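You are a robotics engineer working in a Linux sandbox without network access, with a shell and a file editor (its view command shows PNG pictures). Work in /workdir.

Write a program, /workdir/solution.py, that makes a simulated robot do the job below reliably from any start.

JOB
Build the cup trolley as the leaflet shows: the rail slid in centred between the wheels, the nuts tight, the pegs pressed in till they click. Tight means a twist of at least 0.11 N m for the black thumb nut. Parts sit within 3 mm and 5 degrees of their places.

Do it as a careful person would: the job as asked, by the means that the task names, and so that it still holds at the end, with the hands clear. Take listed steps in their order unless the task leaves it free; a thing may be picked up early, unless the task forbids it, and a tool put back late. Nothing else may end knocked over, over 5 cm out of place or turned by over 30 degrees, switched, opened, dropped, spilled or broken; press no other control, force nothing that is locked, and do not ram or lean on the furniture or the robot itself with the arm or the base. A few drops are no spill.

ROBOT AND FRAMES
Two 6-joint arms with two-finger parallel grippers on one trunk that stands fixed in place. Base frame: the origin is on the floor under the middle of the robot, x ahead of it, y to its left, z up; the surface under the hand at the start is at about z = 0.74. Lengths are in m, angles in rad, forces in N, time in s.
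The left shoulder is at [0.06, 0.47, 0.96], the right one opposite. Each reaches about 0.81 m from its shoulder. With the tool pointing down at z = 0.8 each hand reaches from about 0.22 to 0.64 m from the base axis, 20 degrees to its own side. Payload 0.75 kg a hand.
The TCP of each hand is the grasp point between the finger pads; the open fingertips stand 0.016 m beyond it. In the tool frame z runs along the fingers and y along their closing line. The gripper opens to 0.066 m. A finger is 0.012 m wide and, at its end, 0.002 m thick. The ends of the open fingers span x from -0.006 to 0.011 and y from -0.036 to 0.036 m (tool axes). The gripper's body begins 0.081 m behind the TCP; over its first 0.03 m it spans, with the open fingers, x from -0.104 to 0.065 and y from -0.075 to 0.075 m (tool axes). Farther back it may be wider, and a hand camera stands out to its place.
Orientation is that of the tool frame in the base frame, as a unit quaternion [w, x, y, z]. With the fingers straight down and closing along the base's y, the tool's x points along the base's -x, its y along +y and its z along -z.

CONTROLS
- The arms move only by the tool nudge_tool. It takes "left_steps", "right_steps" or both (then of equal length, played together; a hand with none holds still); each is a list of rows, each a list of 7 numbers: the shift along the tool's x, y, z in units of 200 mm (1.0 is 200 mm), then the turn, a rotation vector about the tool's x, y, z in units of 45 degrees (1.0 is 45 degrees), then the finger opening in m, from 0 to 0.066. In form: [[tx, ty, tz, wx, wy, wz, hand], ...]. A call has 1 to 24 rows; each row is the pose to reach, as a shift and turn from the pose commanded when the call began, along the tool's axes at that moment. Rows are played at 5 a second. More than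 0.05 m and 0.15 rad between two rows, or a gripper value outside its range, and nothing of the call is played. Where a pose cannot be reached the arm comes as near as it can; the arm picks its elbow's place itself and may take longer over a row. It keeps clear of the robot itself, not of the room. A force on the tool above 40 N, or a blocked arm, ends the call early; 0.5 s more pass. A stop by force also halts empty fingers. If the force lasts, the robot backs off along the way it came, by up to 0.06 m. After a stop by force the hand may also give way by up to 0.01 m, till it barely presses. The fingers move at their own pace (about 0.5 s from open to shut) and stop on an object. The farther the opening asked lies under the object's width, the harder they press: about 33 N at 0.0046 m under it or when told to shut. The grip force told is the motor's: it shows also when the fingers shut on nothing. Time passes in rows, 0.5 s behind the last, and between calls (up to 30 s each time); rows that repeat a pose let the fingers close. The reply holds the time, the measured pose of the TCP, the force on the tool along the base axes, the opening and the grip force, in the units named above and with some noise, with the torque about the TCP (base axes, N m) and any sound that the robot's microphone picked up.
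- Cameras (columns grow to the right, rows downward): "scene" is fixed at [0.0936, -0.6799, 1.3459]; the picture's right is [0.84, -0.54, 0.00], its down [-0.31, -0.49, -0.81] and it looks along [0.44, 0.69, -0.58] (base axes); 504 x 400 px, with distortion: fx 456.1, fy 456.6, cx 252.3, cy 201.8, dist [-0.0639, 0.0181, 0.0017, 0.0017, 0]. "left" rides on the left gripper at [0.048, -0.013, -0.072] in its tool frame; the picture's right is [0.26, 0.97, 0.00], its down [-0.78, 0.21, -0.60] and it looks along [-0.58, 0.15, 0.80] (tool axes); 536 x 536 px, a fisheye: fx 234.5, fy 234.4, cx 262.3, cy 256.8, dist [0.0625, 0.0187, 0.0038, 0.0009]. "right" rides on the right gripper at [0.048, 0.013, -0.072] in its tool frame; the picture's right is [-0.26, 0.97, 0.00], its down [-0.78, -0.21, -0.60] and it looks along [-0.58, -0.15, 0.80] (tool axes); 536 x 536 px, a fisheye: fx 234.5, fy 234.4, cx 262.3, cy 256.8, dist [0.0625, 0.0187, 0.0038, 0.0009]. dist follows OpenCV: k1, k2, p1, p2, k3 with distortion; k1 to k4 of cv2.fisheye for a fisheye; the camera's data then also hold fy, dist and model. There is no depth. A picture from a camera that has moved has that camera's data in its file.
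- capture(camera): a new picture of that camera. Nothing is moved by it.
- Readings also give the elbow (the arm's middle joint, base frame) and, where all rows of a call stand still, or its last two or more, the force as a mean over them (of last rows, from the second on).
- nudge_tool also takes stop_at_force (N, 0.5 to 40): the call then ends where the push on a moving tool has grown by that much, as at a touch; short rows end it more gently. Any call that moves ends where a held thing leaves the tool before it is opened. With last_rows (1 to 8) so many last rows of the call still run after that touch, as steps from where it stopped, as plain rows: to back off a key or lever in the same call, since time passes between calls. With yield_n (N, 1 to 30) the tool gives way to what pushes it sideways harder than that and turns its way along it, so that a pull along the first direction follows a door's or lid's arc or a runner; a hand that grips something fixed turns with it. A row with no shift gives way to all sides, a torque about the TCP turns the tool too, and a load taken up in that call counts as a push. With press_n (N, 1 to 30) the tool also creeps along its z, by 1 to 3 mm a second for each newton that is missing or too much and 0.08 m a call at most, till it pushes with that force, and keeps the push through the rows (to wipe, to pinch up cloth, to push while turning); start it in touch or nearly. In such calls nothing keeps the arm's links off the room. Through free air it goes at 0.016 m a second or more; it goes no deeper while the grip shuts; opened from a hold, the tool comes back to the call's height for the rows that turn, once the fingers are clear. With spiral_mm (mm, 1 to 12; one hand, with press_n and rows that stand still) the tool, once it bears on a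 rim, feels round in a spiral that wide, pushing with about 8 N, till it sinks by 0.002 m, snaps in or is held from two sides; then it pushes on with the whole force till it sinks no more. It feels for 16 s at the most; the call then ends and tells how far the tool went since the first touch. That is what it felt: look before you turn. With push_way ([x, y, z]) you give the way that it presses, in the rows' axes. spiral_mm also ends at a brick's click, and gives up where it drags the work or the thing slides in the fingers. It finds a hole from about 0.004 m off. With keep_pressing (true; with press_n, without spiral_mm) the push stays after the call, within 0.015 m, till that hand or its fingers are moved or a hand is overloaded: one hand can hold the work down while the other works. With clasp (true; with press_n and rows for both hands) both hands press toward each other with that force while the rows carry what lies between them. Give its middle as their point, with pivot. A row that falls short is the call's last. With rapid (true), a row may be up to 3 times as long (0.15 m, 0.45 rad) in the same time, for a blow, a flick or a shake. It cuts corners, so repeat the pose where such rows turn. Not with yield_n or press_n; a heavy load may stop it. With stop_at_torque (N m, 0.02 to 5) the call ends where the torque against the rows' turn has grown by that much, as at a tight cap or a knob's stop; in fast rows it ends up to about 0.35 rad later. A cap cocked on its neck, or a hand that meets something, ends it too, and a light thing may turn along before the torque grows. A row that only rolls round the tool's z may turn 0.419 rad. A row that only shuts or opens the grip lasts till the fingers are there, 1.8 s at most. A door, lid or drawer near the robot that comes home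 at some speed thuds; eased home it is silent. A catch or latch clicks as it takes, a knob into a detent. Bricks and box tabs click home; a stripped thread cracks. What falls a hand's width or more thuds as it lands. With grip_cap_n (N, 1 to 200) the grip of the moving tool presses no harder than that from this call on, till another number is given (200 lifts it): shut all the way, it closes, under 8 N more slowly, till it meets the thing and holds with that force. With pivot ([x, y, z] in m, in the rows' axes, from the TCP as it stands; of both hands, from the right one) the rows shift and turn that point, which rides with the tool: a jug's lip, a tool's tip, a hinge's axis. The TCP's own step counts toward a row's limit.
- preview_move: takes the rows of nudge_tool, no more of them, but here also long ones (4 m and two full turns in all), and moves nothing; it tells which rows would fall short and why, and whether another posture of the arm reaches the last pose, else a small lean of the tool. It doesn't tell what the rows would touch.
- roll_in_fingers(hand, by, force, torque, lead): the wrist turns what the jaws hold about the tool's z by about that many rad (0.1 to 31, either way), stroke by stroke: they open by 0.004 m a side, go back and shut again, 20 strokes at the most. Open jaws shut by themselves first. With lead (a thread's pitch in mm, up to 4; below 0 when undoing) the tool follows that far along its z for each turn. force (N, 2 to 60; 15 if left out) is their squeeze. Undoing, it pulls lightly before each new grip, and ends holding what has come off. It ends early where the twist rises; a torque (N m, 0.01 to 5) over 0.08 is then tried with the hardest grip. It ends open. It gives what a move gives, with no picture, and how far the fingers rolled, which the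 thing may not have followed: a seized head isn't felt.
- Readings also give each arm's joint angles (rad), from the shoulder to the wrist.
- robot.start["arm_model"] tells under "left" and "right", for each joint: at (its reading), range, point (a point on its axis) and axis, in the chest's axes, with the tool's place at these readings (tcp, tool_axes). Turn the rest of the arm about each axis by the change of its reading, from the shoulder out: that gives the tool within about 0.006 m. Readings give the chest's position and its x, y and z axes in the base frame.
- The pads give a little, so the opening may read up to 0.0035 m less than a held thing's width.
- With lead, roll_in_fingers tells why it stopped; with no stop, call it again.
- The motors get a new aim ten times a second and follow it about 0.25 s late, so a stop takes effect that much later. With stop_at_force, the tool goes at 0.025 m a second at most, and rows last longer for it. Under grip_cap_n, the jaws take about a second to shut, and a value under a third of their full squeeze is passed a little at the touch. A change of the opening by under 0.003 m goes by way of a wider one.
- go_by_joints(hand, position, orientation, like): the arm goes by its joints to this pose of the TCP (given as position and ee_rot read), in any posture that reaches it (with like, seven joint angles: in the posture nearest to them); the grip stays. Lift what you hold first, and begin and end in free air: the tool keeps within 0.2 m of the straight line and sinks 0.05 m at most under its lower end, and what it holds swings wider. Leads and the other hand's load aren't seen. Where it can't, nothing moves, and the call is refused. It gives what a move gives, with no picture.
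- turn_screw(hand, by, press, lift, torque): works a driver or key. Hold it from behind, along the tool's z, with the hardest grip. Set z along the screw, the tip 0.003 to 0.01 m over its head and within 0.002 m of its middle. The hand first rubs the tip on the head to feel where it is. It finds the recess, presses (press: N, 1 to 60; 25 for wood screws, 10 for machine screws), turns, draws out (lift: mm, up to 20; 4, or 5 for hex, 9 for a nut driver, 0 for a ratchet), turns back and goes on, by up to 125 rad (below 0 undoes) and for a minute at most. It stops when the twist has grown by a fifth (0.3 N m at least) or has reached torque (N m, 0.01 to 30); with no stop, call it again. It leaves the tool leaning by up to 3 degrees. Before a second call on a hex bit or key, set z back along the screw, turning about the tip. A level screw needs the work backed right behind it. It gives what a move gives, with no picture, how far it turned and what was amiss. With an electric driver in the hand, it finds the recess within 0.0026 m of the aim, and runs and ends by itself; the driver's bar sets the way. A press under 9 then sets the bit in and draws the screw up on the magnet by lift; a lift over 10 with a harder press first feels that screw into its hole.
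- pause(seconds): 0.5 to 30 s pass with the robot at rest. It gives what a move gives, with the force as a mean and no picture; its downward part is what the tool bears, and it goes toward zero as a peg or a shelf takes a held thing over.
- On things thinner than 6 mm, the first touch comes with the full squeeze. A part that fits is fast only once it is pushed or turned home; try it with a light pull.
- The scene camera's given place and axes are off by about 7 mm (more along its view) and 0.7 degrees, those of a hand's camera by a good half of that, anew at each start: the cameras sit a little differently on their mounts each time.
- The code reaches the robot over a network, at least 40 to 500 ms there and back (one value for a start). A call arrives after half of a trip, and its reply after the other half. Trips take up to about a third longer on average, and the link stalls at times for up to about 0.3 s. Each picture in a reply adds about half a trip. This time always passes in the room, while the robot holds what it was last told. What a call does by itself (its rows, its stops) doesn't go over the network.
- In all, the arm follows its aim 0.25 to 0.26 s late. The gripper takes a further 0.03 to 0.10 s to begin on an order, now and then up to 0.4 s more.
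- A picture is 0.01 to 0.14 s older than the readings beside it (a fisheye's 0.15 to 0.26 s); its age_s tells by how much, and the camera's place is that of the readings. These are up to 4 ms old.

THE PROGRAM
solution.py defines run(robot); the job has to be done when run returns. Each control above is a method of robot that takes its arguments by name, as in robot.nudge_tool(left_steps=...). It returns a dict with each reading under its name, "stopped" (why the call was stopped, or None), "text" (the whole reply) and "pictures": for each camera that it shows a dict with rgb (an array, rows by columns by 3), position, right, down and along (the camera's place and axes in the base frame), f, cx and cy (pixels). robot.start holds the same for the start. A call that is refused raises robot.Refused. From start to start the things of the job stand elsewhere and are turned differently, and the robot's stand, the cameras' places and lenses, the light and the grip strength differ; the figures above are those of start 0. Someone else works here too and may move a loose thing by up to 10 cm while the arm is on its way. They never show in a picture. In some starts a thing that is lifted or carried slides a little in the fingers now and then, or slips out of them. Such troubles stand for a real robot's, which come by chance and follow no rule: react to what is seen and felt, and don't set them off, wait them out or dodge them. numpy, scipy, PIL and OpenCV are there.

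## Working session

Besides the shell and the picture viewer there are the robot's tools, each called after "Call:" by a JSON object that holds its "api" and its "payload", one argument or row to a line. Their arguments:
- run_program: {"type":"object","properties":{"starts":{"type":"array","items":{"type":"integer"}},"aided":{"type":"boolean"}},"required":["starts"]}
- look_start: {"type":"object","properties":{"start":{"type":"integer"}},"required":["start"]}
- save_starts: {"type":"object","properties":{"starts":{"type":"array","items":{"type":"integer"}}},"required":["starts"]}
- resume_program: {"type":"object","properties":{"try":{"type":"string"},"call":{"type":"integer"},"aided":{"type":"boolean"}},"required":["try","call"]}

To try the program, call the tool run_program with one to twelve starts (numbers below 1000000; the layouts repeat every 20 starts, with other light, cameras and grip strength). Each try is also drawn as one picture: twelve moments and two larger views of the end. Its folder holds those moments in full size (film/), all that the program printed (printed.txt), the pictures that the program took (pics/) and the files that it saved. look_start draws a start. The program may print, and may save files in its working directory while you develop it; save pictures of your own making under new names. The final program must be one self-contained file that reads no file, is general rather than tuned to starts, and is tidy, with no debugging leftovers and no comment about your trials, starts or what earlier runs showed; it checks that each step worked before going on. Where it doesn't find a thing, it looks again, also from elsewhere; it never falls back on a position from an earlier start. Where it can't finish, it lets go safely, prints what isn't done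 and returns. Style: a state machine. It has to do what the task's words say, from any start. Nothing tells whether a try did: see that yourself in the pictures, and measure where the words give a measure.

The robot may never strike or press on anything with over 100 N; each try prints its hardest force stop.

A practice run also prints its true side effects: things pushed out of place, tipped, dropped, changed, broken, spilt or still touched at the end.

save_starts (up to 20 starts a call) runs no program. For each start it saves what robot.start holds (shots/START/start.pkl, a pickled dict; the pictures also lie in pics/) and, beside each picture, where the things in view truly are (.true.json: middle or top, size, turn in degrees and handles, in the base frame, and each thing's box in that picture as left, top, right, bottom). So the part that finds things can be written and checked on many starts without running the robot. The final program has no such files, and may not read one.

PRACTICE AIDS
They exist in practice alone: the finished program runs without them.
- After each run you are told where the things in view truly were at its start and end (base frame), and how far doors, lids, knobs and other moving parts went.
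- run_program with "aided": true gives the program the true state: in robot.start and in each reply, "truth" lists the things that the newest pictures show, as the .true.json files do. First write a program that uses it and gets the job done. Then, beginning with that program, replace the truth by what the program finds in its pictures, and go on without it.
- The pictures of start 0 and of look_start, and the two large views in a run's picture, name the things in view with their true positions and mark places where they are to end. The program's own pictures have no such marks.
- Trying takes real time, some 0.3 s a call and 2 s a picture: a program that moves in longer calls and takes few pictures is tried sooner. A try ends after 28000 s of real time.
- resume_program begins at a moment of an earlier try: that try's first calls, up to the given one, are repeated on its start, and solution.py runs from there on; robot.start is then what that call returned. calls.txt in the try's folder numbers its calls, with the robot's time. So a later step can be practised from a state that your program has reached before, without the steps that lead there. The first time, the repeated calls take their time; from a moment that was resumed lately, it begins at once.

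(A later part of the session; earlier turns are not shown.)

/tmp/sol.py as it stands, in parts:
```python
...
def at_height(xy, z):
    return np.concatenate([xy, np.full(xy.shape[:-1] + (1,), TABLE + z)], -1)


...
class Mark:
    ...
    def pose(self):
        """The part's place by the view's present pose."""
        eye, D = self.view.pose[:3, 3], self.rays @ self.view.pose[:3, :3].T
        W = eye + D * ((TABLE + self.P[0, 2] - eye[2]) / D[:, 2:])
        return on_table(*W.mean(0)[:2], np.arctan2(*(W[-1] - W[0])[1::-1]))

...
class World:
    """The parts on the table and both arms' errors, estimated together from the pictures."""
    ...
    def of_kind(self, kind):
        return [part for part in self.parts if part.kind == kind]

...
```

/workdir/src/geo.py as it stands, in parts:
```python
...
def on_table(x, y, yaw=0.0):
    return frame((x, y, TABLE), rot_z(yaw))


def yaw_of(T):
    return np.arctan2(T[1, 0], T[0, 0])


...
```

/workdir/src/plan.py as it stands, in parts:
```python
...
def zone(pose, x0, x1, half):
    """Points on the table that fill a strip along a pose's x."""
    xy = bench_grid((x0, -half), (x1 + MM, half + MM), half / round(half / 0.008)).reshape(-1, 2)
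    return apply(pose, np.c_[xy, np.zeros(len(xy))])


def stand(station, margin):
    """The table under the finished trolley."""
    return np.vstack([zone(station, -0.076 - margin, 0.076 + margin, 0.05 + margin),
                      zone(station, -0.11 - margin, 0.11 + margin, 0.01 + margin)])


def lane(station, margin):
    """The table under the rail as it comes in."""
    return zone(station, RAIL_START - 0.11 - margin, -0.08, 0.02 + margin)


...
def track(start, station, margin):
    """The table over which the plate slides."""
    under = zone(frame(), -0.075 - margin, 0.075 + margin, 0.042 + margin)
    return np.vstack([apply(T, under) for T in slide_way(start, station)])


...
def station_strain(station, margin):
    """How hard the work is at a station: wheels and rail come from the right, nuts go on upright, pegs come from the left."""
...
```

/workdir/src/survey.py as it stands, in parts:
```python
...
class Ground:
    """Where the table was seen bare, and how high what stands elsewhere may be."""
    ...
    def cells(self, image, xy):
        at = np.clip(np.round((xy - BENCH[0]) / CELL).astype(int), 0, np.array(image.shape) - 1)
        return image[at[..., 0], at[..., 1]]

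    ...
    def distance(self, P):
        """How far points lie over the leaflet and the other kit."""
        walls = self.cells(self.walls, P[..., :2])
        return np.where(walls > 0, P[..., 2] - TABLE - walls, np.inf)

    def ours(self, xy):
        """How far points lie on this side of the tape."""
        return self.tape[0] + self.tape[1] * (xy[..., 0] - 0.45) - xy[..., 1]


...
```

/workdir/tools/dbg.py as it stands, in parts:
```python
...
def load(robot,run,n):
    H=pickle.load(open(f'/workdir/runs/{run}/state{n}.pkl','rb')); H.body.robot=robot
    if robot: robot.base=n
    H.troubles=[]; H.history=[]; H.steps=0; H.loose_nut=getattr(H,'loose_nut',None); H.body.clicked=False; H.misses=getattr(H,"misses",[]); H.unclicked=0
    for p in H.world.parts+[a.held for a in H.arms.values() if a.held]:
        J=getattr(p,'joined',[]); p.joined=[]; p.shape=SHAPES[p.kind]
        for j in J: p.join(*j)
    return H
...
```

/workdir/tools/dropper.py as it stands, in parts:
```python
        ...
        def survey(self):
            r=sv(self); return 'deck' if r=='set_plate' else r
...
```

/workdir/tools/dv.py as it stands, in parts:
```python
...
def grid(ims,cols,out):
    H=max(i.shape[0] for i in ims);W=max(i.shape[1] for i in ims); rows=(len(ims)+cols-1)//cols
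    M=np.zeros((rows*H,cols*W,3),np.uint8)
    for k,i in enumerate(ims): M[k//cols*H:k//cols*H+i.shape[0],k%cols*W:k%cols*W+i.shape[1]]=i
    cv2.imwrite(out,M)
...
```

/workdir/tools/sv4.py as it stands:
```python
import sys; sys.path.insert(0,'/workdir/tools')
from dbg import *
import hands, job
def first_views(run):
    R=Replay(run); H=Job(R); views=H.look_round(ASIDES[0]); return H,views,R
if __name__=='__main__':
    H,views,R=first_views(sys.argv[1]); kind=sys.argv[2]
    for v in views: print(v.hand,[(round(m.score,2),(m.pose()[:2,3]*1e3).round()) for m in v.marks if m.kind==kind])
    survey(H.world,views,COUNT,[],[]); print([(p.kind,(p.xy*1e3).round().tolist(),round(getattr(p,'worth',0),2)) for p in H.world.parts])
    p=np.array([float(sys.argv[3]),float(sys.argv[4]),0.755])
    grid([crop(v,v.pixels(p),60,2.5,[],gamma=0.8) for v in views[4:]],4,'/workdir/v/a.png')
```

```bash
cd /workdir; ls shots | head -30; python3 - <<'E'
import json,glob
for s in range(20):
    fs=glob.glob(f'/workdir/shots/{s}/pics/*scene*.true.json')
    if not fs: continue
    d=json.load(open(fs[0]))
    d=d if isinstance(d,list) else d.get('things',d)
    print(s,sorted(set(t['name'] for t in d)))
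    break
E
```

```text
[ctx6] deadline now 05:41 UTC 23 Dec
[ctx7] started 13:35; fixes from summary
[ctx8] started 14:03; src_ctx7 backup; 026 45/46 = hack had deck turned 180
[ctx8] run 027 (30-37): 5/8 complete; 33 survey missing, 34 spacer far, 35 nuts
0
1
10
11
12
13
14
15
16
17
18
19
2
3
4
5
6
7
8
9
0 ['aluminium spacer', 'black axle plate', 'black thumb nut', 'blue trolley deck', 'cork cup pad', 'slotted aluminium rail', 'white rail wheel']
```

```bash
cd /workdir; export PYTHONPATH=$PYTHONPATH:/workdir/tools; cat > tools/st2.py <<'E'
import sys; sys.path.insert(0,'/workdir/tools')
from dbg import *
W,G=pickle.load(open('/workdir/v/w.pkl','rb'))
plate=W.of_kind('plate')[0]; holder=W.of_kind('holder')[0]
res=[]
for x in np.arange(0.28, 0.53, 0.01):
  for y in np.arange(-0.16, 0.22, 0.01):
    for yaw in np.arange(20, 171, 10)*DEG:
        T=on_table(x,y,yaw); c=station_strain(T,8*MM)
        if np.isfinite(c):
            ins=G.cells(G.inside, zone(T, -0.076, 0.076, 0.05)[:, :2]).min()
            res.append((c,x,y,yaw/DEG,ins*1e3,holder.distance(stand(T,0)).min()*1e3,holder.distance(lane(T,0)).min()*1e3,holder.distance(track(plate.pose,T,0)).min()*1e3))
res=np.array(res); print(len(res))
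np.set_printoptions(precision=2)
ok=res[(res[:,5]>0)&(res[:,6]>0)&(res[:,4]>0)]
print(ok[np.argsort(ok[:,0])][:50])
ok=res[(res[:,4]>12)]
print(ok[np.argsort(ok[:,0])][:10])
img=np.zeros(G.inside.shape+(3,),np.uint8); img[...,1]=np.clip(G.inside*3000,0,120)
for p in W.parts: img[p.distance(at_height(G.xy,0.002))<0]=255
cv2.imwrite('/workdir/v/a.png',cv2.resize(img[::-1,::-1],None,fx=2,fy=2))
E
python3 tools/st2.py; ls tools; cat tools/stn*.py 2>/dev/null | head -40
```

```text
2380
[[ 11.75   0.3    0.1   90.     6.     0.67   5.01 -14.4 ]
 [ 14.61   0.3    0.11  90.     6.     9.6    5.01 -14.4 ]
 [ 15.7    0.31   0.11  80.     6.     4.66  11.35 -14.4 ]
 [ 16.01   0.3    0.12  90.     6.    14.18   5.01 -14.4 ]
 [ 16.22   0.32   0.11  80.    16.     0.16   1.53 -14.4 ]
 [ 17.06   0.31   0.12  80.     6.    13.59  13.09 -14.4 ]
 [ 17.16   0.32   0.12  80.    14.     9.19   3.2  -14.4 ]
 [ 17.28   0.34   0.12  70.    10.     4.28   3.09 -14.4 ]
 [ 17.29   0.31   0.13  80.     4.    22.52  14.84 -14.4 ]
 [ 17.41   0.3    0.13  90.     6.    17.22   5.01 -14.4 ]
 [ 17.45   0.32   0.13  80.     4.    16.57   4.92 -14.4 ]
 [ 17.87   0.3    0.14  90.     2.    24.32   5.01 -14.4 ]
 [ 17.94   0.34   0.11 120.    16.     3.26   5.1  -14.4 ]
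 [ 18.84   0.33   0.12 120.     6.    11.39   1.24 -14.4 ]
 [ 20.06   0.39   0.08 120.    46.     3.31  36.25  -1.4 ]
 [ 20.53   0.34   0.12 120.     6.    12.19  10.03 -14.4 ]
 [ 20.59   0.4    0.09 110.    40.     6.13  28.7   -0.86]
 [ 20.76   0.39   0.1  110.    30.     1.7   22.42  -4.7 ]
 [ 20.9    0.36   0.12 110.    10.    10.35   1.84 -14.4 ]
 [ 22.25   0.35   0.12 120.     6.     7.69  18.53 -14.4 ]
 [ 22.28   0.4    0.11 100.    24.     3.93   6.47  -4.7 ]
 [ 22.32   0.41   0.1  100.    34.     8.36  14.45  -0.49]
 [ 22.73   0.4    0.1  110.    30.    10.63  32.08   0.54]
 [ 23.07   0.37   0.12 110.    10.     6.91  10.77 -11.08]
 [ 23.67   0.41   0.11 100.    24.    12.86  16.19   0.83]
 [ 23.69   0.4    0.12 100.    14.    10.08   8.16  -3.25]
 [ 23.81   0.39   0.11 110.    20.     6.2   25.88  -1.77]
 [ 24.05   0.39   0.13 100.     4.    19.38   0.75  -5.5 ]
 [ 24.12   0.38   0.12 110.    10.     3.74  19.79  -5.93]
 [ 24.97   0.41   0.12 100.    14.    17.39  17.93   2.02]
 [ 24.99   0.42   0.11 100.    24.    21.79  26.12   6.36]
 [ 25.21   0.4    0.13 100.     4.    19.4    9.86  -1.93]
 [ 25.26   0.43   0.12  90.    22.    26.63   7.49   6.2 ]
 [ 26.06   0.41   0.1  110.    30.    19.56  41.16   7.03]
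 [ 26.27   0.4    0.11 110.    20.    15.13  35.41   2.17]
 [ 26.83   0.43   0.13  90.    12.    33.68   7.49   7.35]
 [ 27.22   0.39   0.12 110.    10.    10.7   29.34  -0.33]
 [ 27.42   0.42   0.12 100.    14.    26.29  27.87   8.32]
 [ 28.4    0.41   0.13 100.     4.    24.02  19.67   4.68]]
[[  4.05   0.31   0.03  90.    16.   -14.4   25.06 -14.4 ]
 [  4.41   0.31   0.04  90.    16.   -14.4   20.56 -14.4 ]
 [  4.55   0.32   0.03  80.    14.   -14.4   30.86 -14.4 ]
 [  4.56   0.32   0.03  90.    26.   -14.4   16.13 -14.4 ]
 [  4.62   0.32   0.03 100.    16.   -14.4    0.75 -14.4 ]
 [  4.67   0.32   0.04 100.    16.39 -14.4   -3.75 -14.4 ]
 [  4.83   0.32   0.04  90.    26.   -14.4   11.63 -14.4 ]
 [  4.9    0.31   0.05  90.    16.   -14.4   16.06 -14.4 ]
 [  4.91   0.32   0.04  80.    14.   -14.4   26.36 -14.4 ]
 [  5.33   0.33   0.04  90.    36.   -14.4    2.69 -14.4 ]]
__pycache__
ba.py
ba2.py
beam.py
build.py
cal1.py
cal2.py
cal3.py
cal4.py
cal5.py
cal6.py
cal7.py
chroma.py
comp.py
dbg.py
det_old.py
dettest.py
dev.py
dropper.py
du.py
dv.py
ed.py
fing.py
fing2.py
fr.py
fr2.py
fr3.py
fr4.py
fr5.py
held2.py
hold1.py
hunt1.py
lag.py
lay.py
lg.sh
memlog.sh
mo1.py
mo2.py
mo3.py
mo4.py
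mo5.py
mont.py
path1.py
pl1.py
rp1.py
rp2.py
runner.py
slips.py
st1.py
st2.py
stat1.py
sv.py
sv2.py
sv3.py
sv4.py
tb.sh
tru1.py
tru2.py
tru3.py
vis_old.py
z1.py
zm.py
zoom.py
```

View /workdir/v/a.png

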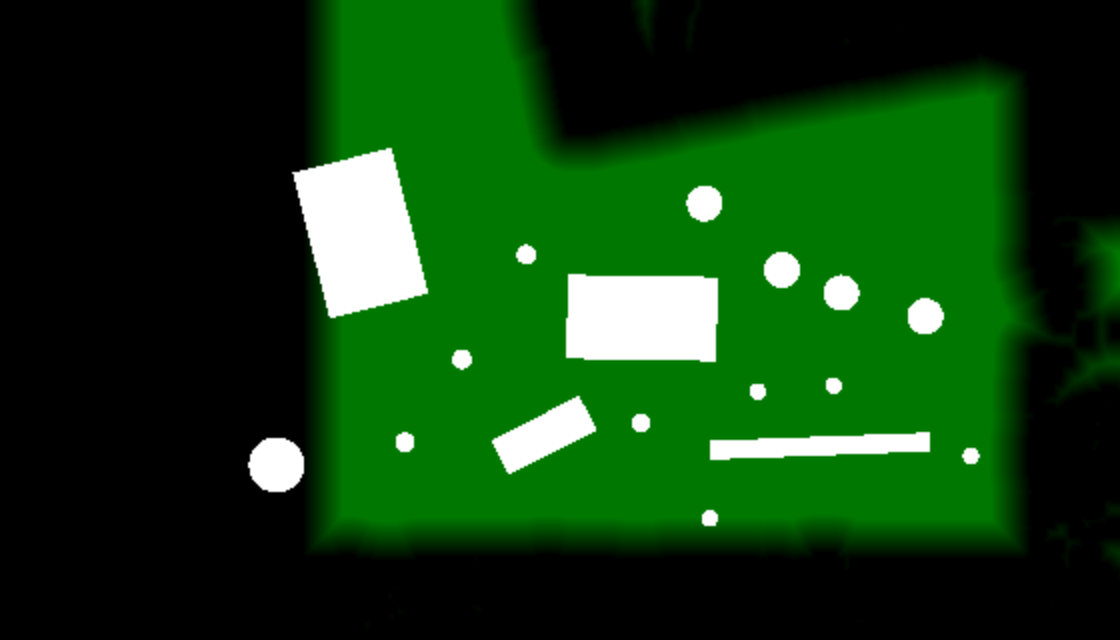

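```bash
cd /workdir; export PYTHONPATH=$PYTHONPATH:/workdir/tools; ls runs | grep -E "^02[4-7]|^030" | tr '\n' ' '; cat > tools/maps.py <<'E'
import sys; sys.path.insert(0,'/workdir/tools')
from sv4 import *
import gc
os.makedirs('/workdir/maps',exist_ok=True)
for run in sys.argv[1:]:
    s=int(run.split('start')[1])
    try:
        H,views,R=first_views(run); G=survey(H.world,views,COUNT,[],[]); W=H.world
    except BaseException as e: print(run,'ERR',e); continue
    pickle.dump((W,G),open(f'/workdir/maps/{s%20}.pkl','wb'))
    h=W.of_kind('holder'); p=W.of_kind('plate')
    print(run,len(W.parts),'holder',[((q.xy*1e3).round().tolist(),round(yaw_of(q.pose)/DEG)) for q in h],'plate',[(q.xy*1e3).round().tolist() for q in p],'tape',round(G.tape[0],3),flush=True)
    del H,views,R; gc.collect()
E
df -h /workdir | tail -1; du -sh runs
```

```text
024_start20 024_start21 024_start22 024_start23 024_start24 024_start25 025_start26 025_start27 025_start28 025_start29 025_start40 025_start41 025_start43 025_start44 026_start42 026_start45 026_start46 026_start47 027_start30 027_start31 027_start32 027_start33 027_start34 027_start35 027_start36 027_start37 030_start53 030_start54 030_start57 030_start58 030_start59 030_start60 030_start62 /dev/vda        252G   13G   69G  16% /
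11G	runs
```

```bash
cd /workdir; export PYTHONPATH=$PYTHONPATH:/workdir/tools; export OMP_NUM_THREADS=1; (python3 tools/maps.py 030_start60 025_start41 030_start62 025_start43 025_start44 026_start45 026_start46 026_start47 025_start28 025_start29 | grep -v peg > /tmp/a.txt &  python3 tools/maps.py 027_start30 027_start31 027_start32 030_start53 030_start54 027_start35 027_start36 030_start57 030_start58 030_start59 | grep -v peg > /tmp/b.txt; wait); cat /tmp/a.txt /tmp/b.txt
```

```text
030_start60 20 holder [([378.0, 228.0], 111)] plate [[459.0, 21.0]] tape 0.368
025_start41 18 holder [([377.0, 208.0], 93)] plate [[552.0, -48.0]] tape 0.268
030_start62 20 holder [([373.0, 191.0], 88)] plate [[509.0, -42.0]] tape 0.318
025_start43 20 holder [([353.0, 231.0], 79)] plate [[500.0, 1.0]] tape 0.314
025_start44 20 holder [([307.0, 121.0], 88)] plate [[538.0, -60.0]] tape 0.264
026_start45 20 holder [([284.0, 108.0], 97)] plate [[503.0, -39.0]] tape 0.318
026_start46 20 holder [([331.0, 78.0], 109)] plate [[519.0, -90.0]] tape 0.268
026_start47 20 holder [([333.0, 177.0], 95)] plate [[476.0, 54.0]] tape 0.368
025_start28 20 holder [([364.0, 65.0], 113)] plate [[483.0, -94.0]] tape 0.27
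025_start29 20 holder [([340.0, 222.0], 83)] plate [[446.0, -63.0]] tape 0.314
027_start30 20 holder [([297.0, 123.0], 84)] plate [[520.0, -125.0]] tape 0.214
027_start31 20 holder [([328.0, 220.0], 121)] plate [[430.0, 26.0]] tape 0.37
027_start32 16 holder [] plate [[472.0, -47.0]] tape 0.314
030_start53 20 holder [([364.0, -25.0], 117)] plate [[481.0, -123.0]] tape 0.216
030_start54 20 holder [([380.0, 245.0], 94)] plate [[478.0, -96.0]] tape 0.318
027_start35 20 holder [([358.0, 191.0], 72)] plate [[593.0, -78.0]] tape 0.262
027_start36 20 holder [([309.0, 221.0], 82)] plate [[456.0, 16.0]] tape 0.368
030_start57 20 holder [([338.0, 67.0], 112)] plate [[440.0, -263.0]] tape 0.268
030_start58 16 holder [] plate [[327.0, -32.0]] tape 0.316
030_start59 20 holder [([338.0, 223.0], 75)] plate [[515.0, -20.0]] tape 0.316
```

```bash
cd /workdir; cat src/world.py; sed -n 1,110p src/geo.py
```

```text
from kin import *


# ---------------------------------------------------------------- what is known of the table

SLIP = np.array([0.7 * MM] * 3 + [0.15 * DEG] * 3)
LOOSE = np.array([0.03, 0.03, 0.3])


class Part:
    """A thing of the kit, or several that are joined."""

    def __init__(self, kind, pose):
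        self.kind, self.pose, self.shape = kind, pose, SHAPES[kind]
        self.joined = []
        self.radius = 0.125 if kind in ("plate", "deck", "rail") else 0.06 if kind in ("holder", "peg") else 0.03

    @property
    def xy(self):
        return self.pose[:2, 3]

    def join(self, kind, place):
        self.joined.append((kind, place))
        self.shape = self.shape.joined(SHAPES[kind], place)

    def take_off(self, kind):
        """Takes the last joined part of a kind off again; gives its place."""
        joined, self.joined, self.shape = self.joined, [], SHAPES[self.kind]
        last = joined.pop(max(k for k, (other, _) in enumerate(joined) if other == kind))
        for other in joined:
            self.join(*other)
        return last[1]

    def has(self, kind):
        """The places of the joined parts of a kind."""
        return [place for other, place in self.joined if other == kind]

    def turn_round(self):
        """Names the other end of a long part its front."""
        half, joined = frame(R=rot_z(np.pi)), self.joined
        self.pose, self.joined, self.shape = self.pose @ half, [], SHAPES[self.kind]
        for kind, place in joined:
            self.join(kind, half @ place)

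    def state(self):
        return np.r_[self.xy, yaw_of(self.pose)]

    def distance(self, P):
        return self.shape.distance(apply(inv(self.pose), P))

    def covers(self, mark, view):
        """Whether a mark of a view lies on this part."""
        eye, spot = apply(inv(self.pose), [view.pose[:3, 3], mark.pose()[:3, 3] + mark.P[0, 2] * UP])
        return self.shape.hides((eye + (spot - eye) * eye[2] / (eye[2] - spot[2]))[None], eye, -3 * MM)[0]


class Outline:
    """The edge points of a part that a view shows."""

    def __init__(self, view, part, others=(), spacing=2.5):
        self.view, self.part = view, part
        eye = view.pose[:3, 3]
        step = spacing * norm(part.pose[:3, 3] - eye) / view.focal[0]
        P, T = part.shape.contour(apply(inv(part.pose), eye), step)
        W = apply(part.pose, P)
        keep = view.shows(view.pixels(W))
        for other in others:
            if other is not part and keep.any() and self.may_hide(other, W[keep], eye):
                back = inv(other.pose)
                keep[keep] = ~other.shape.hides(apply(back, W[keep]), apply(back, eye), -0.5 * MM)
        self.P, self.T = P[keep], T[keep]

    @staticmethod
    def may_hide(other, W, eye):
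        return norm(np.cross(unit(W - eye), other.pose[:3, 3] - eye)).min() < other.radius + 0.01

    def project(self):
        return self.view.project(inv(self.view.pose) @ self.part.pose, self.P, self.T)

    def measure(self, reach):
        """World points, their normals in the picture, the edges' offsets from them, and weights."""
        px, normal = self.project()
        offset, strength = self.view.edge_offsets(px, normal, reach)
        w = 4 * ramp(strength, 1.5, 9) / (1 + (3 * offset / reach) ** 2) ** 2 * min(1, np.sqrt(30 / len(px)))
        return apply(self.part.pose, self.P), normal, offset, w

    def search(self, shift, turn):
        """The part's pose, within a level shift and turn, that puts most points on edges; before it, its score."""
        view, pose, best = self.view, self.part.pose, (-1, None)
        side = np.linspace(-shift, shift, 21)
        shifts = np.stack(np.meshgrid(side, side, [0]), -1).reshape(-1, 1, 3)
        every = slice(None, None, 1 + len(self.P) // 120)
        for a in np.linspace(-turn, turn, 1 + 2 * int(turn / DEG)):
            seen = inv(view.pose) @ pose @ frame(R=rot_z(a))
            normal = view.project(seen, self.P[every], self.T[every])[1]
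            px = view.lens(apply(seen, self.P[every]) + shifts @ view.pose[:3, :3])
            score = np.mean(np.sqrt(np.minimum(view.contrast(px, normal), 10)) * view.shows(px), 1)
            if score.max() > best[0]:
                best = (score.max(), nudged(pose, np.r_[shifts[score.argmax(), 0], 0, 0, a]))
        return best

    def support(self):
        """The share of the points that lie on an edge."""
        if len(self.P) < 8:
            return 0.0
        offset, strength = self.view.edge_offsets(*self.project(), 2)
        return float(np.mean(ramp(strength, 1.5, 4) * ramp(np.abs(offset), 1.4, 0.7)))


def fit_alone(views, part, others, pivot, spread, reaches):
    """Fits one part's whole pose to views; spread tells, in a frame on the part, how far it may have moved."""
    axes = block_diag(pivot[:3, :3], pivot[:3, :3])
    known = axes @ np.diag(np.asarray(spread, float) ** -2) @ axes.T
    start, fixed = pivot, inv(pivot) @ part.pose
    for reach in reaches:
        H, b = known, -known @ gap(start, pivot)
        for outline in [Outline(view, part, others) for view in views]:
            if len(outline.P) >= 8:
                W, normal, offset, w = outline.measure(reach)
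                g = outline.view.pull(W, normal)
                J = np.c_[g, np.cross(W - pivot[:3, 3], g)]
                H, b = H + J.T @ (w[:, None] * J), b + J.T @ (w * offset)
        pivot = nudged(pivot, np.linalg.solve(H, b))
        part.pose = pivot @ fixed
    return np.mean([Outline(view, part, others).support() for view in views])


class Mark:
    """Where a view's colours showed a part."""

    def __init__(self, view, kind, score, pose):
        self.view, self.kind, self.score, self.part = view, kind, score, None
        size, height, turns = LOOKS[kind]
        self.P = MM * np.array([(x * size[0] / 3, 0, height) for x in ((-1, 1) if turns else (0,))])
        self.rays = unit(apply(inv(view.pose) @ pose, self.P))

    def pose(self):
        """The part's place by the view's present pose."""
        eye, D = self.view.pose[:3, 3], self.rays @ self.view.pose[:3, :3].T
        W = eye + D * ((TABLE + self.P[0, 2] - eye[2]) / D[:, 2:])
        return on_table(*W.mean(0)[:2], np.arctan2(*(W[-1] - W[0])[1::-1]))

    def measure(self, reach):
        W, px = apply(self.part.pose, self.P), self.view.lens(self.rays)
        miss = min((px[::way] - self.view.pixels(W) for way in (1, -1)), key=np.linalg.norm)
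        w = (0.1 if len(W) > 1 else 1.0) / (1 + (norm(miss) / reach) ** 2)
        return np.repeat(W, 2, 0), np.tile(np.eye(2), (len(W), 1)), miss.ravel(), np.repeat(w, 2)


class World:
    """The parts on the table and both arms' errors, estimated together from the pictures."""

    def __init__(self):
        self.arms = {hand: Calibration(hand) for hand in SIDE}
        self.parts = []
        self.cov = block_diag(*[arm.prior() for arm in self.arms.values()])
        self.mean, self.fitted = self.state(), None

    def state(self):
        return np.concatenate([arm.errors for arm in self.arms.values()] + [part.state() for part in self.parts])

    def slot(self, part):
        return 16 + 3 * self.parts.index(part) + np.arange(3)

    def of_kind(self, kind):
        return [part for part in self.parts if part.kind == kind]

    def add(self, part, spread=LOOSE):
        """Puts a part on the map at its present pose, or anew if it is there already."""
        if part in self.parts:
            self.remove(part)
        self.parts.append(part)
        self.mean, self.cov = np.r_[self.mean, part.state()], block_diag(self.cov, np.diag(np.square(spread)))
        return part

    def remove(self, part):
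        keep = np.delete(np.arange(len(self.mean)), self.slot(part))
        self.mean, self.cov = self.mean[keep], self.cov[np.ix_(keep, keep)]
        self.parts.remove(part)

    def locate(self, view):
        arm = self.arms[view.hand]
        view.tool = arm.tool(view.q, view.slip)
        view.pose = view.tool @ arm.mount

    def solve(self, views, clues, reaches):
        """Fits arms, parts and the views' own small errors to marks or outlines."""
        n, known = len(self.mean), np.linalg.inv(self.cov)
        prior = block_diag(known, *[np.diag(SLIP ** -2)] * len(views))
        joints = [jacobian(v.hand, v.q) @ self.arms[v.hand].effects(v.q) for v in views]
        for reach in reaches:
            drift = self.state() - self.mean
            drift[18::3] = wrapped(drift[18::3])
            H, b = prior.copy(), -prior @ np.concatenate([drift] + [view.slip for view in views])
            for clue in clues:
                view, part, k = clue.view, clue.part, views.index(clue.view)
                W, normal, offset, w = clue.measure(reach)
                g = view.pull(W, normal)
                by_tool = -np.c_[g, np.cross(W - view.tool[:3, 3], g)]
                J = np.c_[by_tool @ joints[k], g[:, :2], np.cross(W - part.pose[:3, 3], g)[:, 2], by_tool]
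                at = np.r_[8 * list(SIDE).index(view.hand) + np.arange(8), self.slot(part), n + 6 * k + np.arange(6)]
                H[np.ix_(at, at)] += J.T @ (w[:, None] * J)
                b[at] += J.T @ (w * offset)
            x = np.linalg.solve(H, b)
            for arm, step in zip(self.arms.values(), x[:16].reshape(2, 8)):
                arm.errors = arm.errors + step
            for part, step in zip(self.parts, x[16:n].reshape(-1, 3)):
                part.pose = nudged(part.pose, np.r_[step[:2], 0, 0, 0, step[2]])
            for view, step in zip(views, x[n:].reshape(-1, 6)):
                view.slip = view.slip + step
                self.locate(view)
            self.fitted = H

    def commit(self):
        """Takes the last fit as what is known from now on."""
        n = len(self.mean)
        wander = np.r_[np.full(16, 0.01 * DEG), np.tile([0.05 * MM, 0.05 * MM, 0.03 * DEG], len(self.parts))]
        self.mean, self.cov = self.state(), np.linalg.inv(self.fitted)[:n, :n] + np.diag(wander ** 2)

    def outlines(self, view, held=()):
        """The outlines of all parts that a view shows well enough."""
        eye = view.pose[:3, 3]
        near = [part for part in self.parts if norm(part.pose[:3, 3] - eye) < 0.45]
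        found = [Outline(view, part, self.parts + list(held)) for part in near]
        return [outline for outline in found if len(outline.P) >= 8]
from collections import namedtuple
from contextlib import suppress
from functools import partial

import cv2
import numpy as np
from scipy.linalg import block_diag
from scipy.spatial import cKDTree
from scipy.spatial.transform import Rotation

MM = 1e-3
DEG = np.pi / 180
UP = np.array([0.0, 0.0, 1.0])
TABLE = 0.74


# ---------------------------------------------------------------- geometry

def spin(v):
    return cv2.Rodrigues(np.asarray(v, float))[0]


def turn_of(R):
    return Rotation.from_matrix(R).as_rotvec()


def rot_z(a):
    c, s = np.cos(a), np.sin(a)
    return np.array([[c, -s, 0], [s, c, 0], [0, 0, 1]])


def rot_y(a):
    c, s = np.cos(a), np.sin(a)
    return np.array([[c, 0, s], [0, 1, 0], [-s, 0, c]])


def frame(p=(0, 0, 0), R=None):
    T = np.eye(4)
    T[:3, 3] = p
    if R is not None:
        T[:3, :3] = R
    return T


def moved(x):
    """The motion by a shift and a rotation vector."""
    return frame(x[:3], spin(x[3:]))


def nudged(T, x):
    """A pose shifted, and turned about its own origin, in its parent's axes."""
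    return frame(T[:3, 3] + x[:3], spin(x[3:]) @ T[:3, :3])


def gap(A, B):
    """The shift and turn that take pose A to pose B, in their parent's axes."""
    return np.r_[B[:3, 3] - A[:3, 3], turn_of(B[:3, :3] @ A[:3, :3].T)]


def raised(T, dz):
    return frame(T[:3, 3] + dz * UP, T[:3, :3])


def on_table(x, y, yaw=0.0):
    return frame((x, y, TABLE), rot_z(yaw))


def yaw_of(T):
    return np.arctan2(T[1, 0], T[0, 0])


def inv(T):
    return frame(-T[:3, :3].T @ T[:3, 3], T[:3, :3].T)


def apply(T, P):
    return np.asarray(P) @ T[:3, :3].T + T[:3, 3]


def norm(v):
    return np.linalg.norm(v, axis=-1)


def unit(v):
    return v / np.maximum(norm(v), 1e-12)[..., None]


def wrapped(a, period=2 * np.pi):
    return (a + period / 2) % period - period / 2


def ramp(x, a, b):
    return np.clip((x - a) / (b - a), 0, 1)


def segment(p, q, n):
    """Points along a straight edge, and its direction at each."""
    s = (np.arange(n)[:, None] + 0.5) / max(n, 1)
    return p + s * (q - p), np.tile(unit(q - p), (n, 1))


def between(p, d, low, high):
    """Where lines p + t d enter and leave a range."""
    d = np.where(np.abs(d) < 1e-9, 1e-9, d)
    a, b = (low - p) / d, (high - p) / d
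    return np.minimum(a, b), np.maximum(a, b)


# ---------------------------------------------------------------- solids
```

```bash
cd /workdir; export PYTHONPATH=$PYTHONPATH:/workdir/tools; head -12 runs/030_start58/log.txt; head -12 runs/027_start32/log.txt; cat > tools/sv5.py <<'E'
import sys; sys.path.insert(0,'/workdir/tools')
from sv4 import *
import survey as S
H,views,R=first_views(sys.argv[1]); kind=sys.argv[2]
for v in views: print(v.hand,[(round(m.score,2),(m.pose()[:2,3]*1e3).round()) for m in v.marks if m.kind==kind])
rm=World.remove
def remove(self,p):
    if p.kind==kind: print('remove',p.xy,getattr(p,'worth',None),sys._getframe(1).f_code.co_name)
    rm(self,p)
World.remove=remove
br=Ground.bare_round
def bare(self,p):
    b=br(self,p)
    if p.kind==kind: print('bare',b,self.ours(p.xy))
    return b
Ground.bare_round=bare
survey(H.world,views,COUNT,[],[]); print([(p.kind,(p.xy*1e3).round().tolist(),round(getattr(p,'worth',0),2)) for p in H.world.parts])
grid([cv2.cvtColor(v.rgb.astype(np.uint8),cv2.COLOR_RGB2BGR) for v in views[4:]],2,f'/workdir/v/{sys.argv[1]}.png')
E
python3 tools/sv5.py 030_start58 holder & python3 tools/sv5.py 027_start32 holder > /tmp/b.txt; wait; cat /tmp/b.txt
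```

```text
missing ['holder', 'peg']
   peg 1.00
   peg 0.94
   peg 0.94
== 38 set_plate t 81
  T plate[325,-29,28]y-169t0
== 38 clear t 81
  T plate[325,-29,28]y-169t0
 take nut [320.3  91.2] left cost 0.0 tilt 0 head -8
 L40 l nut 0.99 [-0.3  0.2 -0.1]
   at [ 0.1 -0.3 -0. ]
 L44 l nut 0.89 [ 0.3 -0.1  0. ]
missing ['holder', 'peg']
   peg 0.96
   peg 0.92
   peg 0.90
== 38 set_plate t 77
  T plate[473,-45,28]y-156t0
== 38 clear t 77
  T plate[473,-45,28]y-156t0
 take nut [391.9  53.1] left cost 0.0 tilt 0 head -0
 L40 l nut 0.99 [ 0.2 -0.2  0. ]
   at [-0.2 -0.2  0.8]
 L44 l nut 0.78 [1.2 0.5 0. ]
right []
right []
right [(0.68, array([558., -56.]))]
right []
left [(0.8, array([299., 178.]))]
left []
left []
left [(0.78, array([295., 169.]))]
[('nut', [482.0, 18.0], 1.0), ('spacer', [458.0, -83.0], 0.98), ('spacer', [442.0, -301.0], 0.98), ('spacer', [523.0, -276.0], 0.96), ('wheel', [480.0, -171.0], 0.96), ('wheel', [415.0, -160.0], 0.95), ('wheel', [464.0, -242.0], 0.97), ('pad', [542.0, -82.0], 0.92), ('deck', [522.0, 127.0], 0.85), ('plate', [327.0, -32.0], 0.77), ('wheel', [552.0, -333.0], 0.91), ('spacer', [359.0, -378.0], 0.53), ('rail', [318.0, -213.0], 0.55), ('nut', [399.0, 237.0], 1.0), ('nut', [320.0, 91.0], 0.92), ('nut', [326.0, 284.0], 0.56)]
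right []
right []
right []
right []
left []
left []
left []
left [(0.79, array([289., 177.]))]
[('nut', [463.0, 55.0], 1.0), ('nut', [392.0, 53.0], 1.0), ('spacer', [355.0, -69.0], 0.97), ('spacer', [503.0, -373.0], 0.92), ('spacer', [554.0, -276.0], 0.91), ('spacer', [495.0, -309.0], 0.97), ('wheel', [468.0, -173.0], 0.98), ('wheel', [468.0, -231.0], 0.98), ('wheel', [551.0, -172.0], 0.95), ('wheel', [545.0, -326.0], 0.92), ('pad', [289.0, -48.0], 0.92), ('plate', [472.0, -47.0], 0.84), ('rail', [382.0, -274.0], 0.93), ('deck', [512.0, 172.0], 0.87), ('nut', [424.0, 247.0], 1.0), ('nut', [408.0, 294.0], 0.98)]
```

```bash
cd /workdir; python3 - <<'E'
import cv2
a=cv2.imread('v/030_start58.png'); print(a.shape); cv2.imwrite('v/a.png',a[:,:,::-1])
E
```

```text
(1072, 1072, 3)
```

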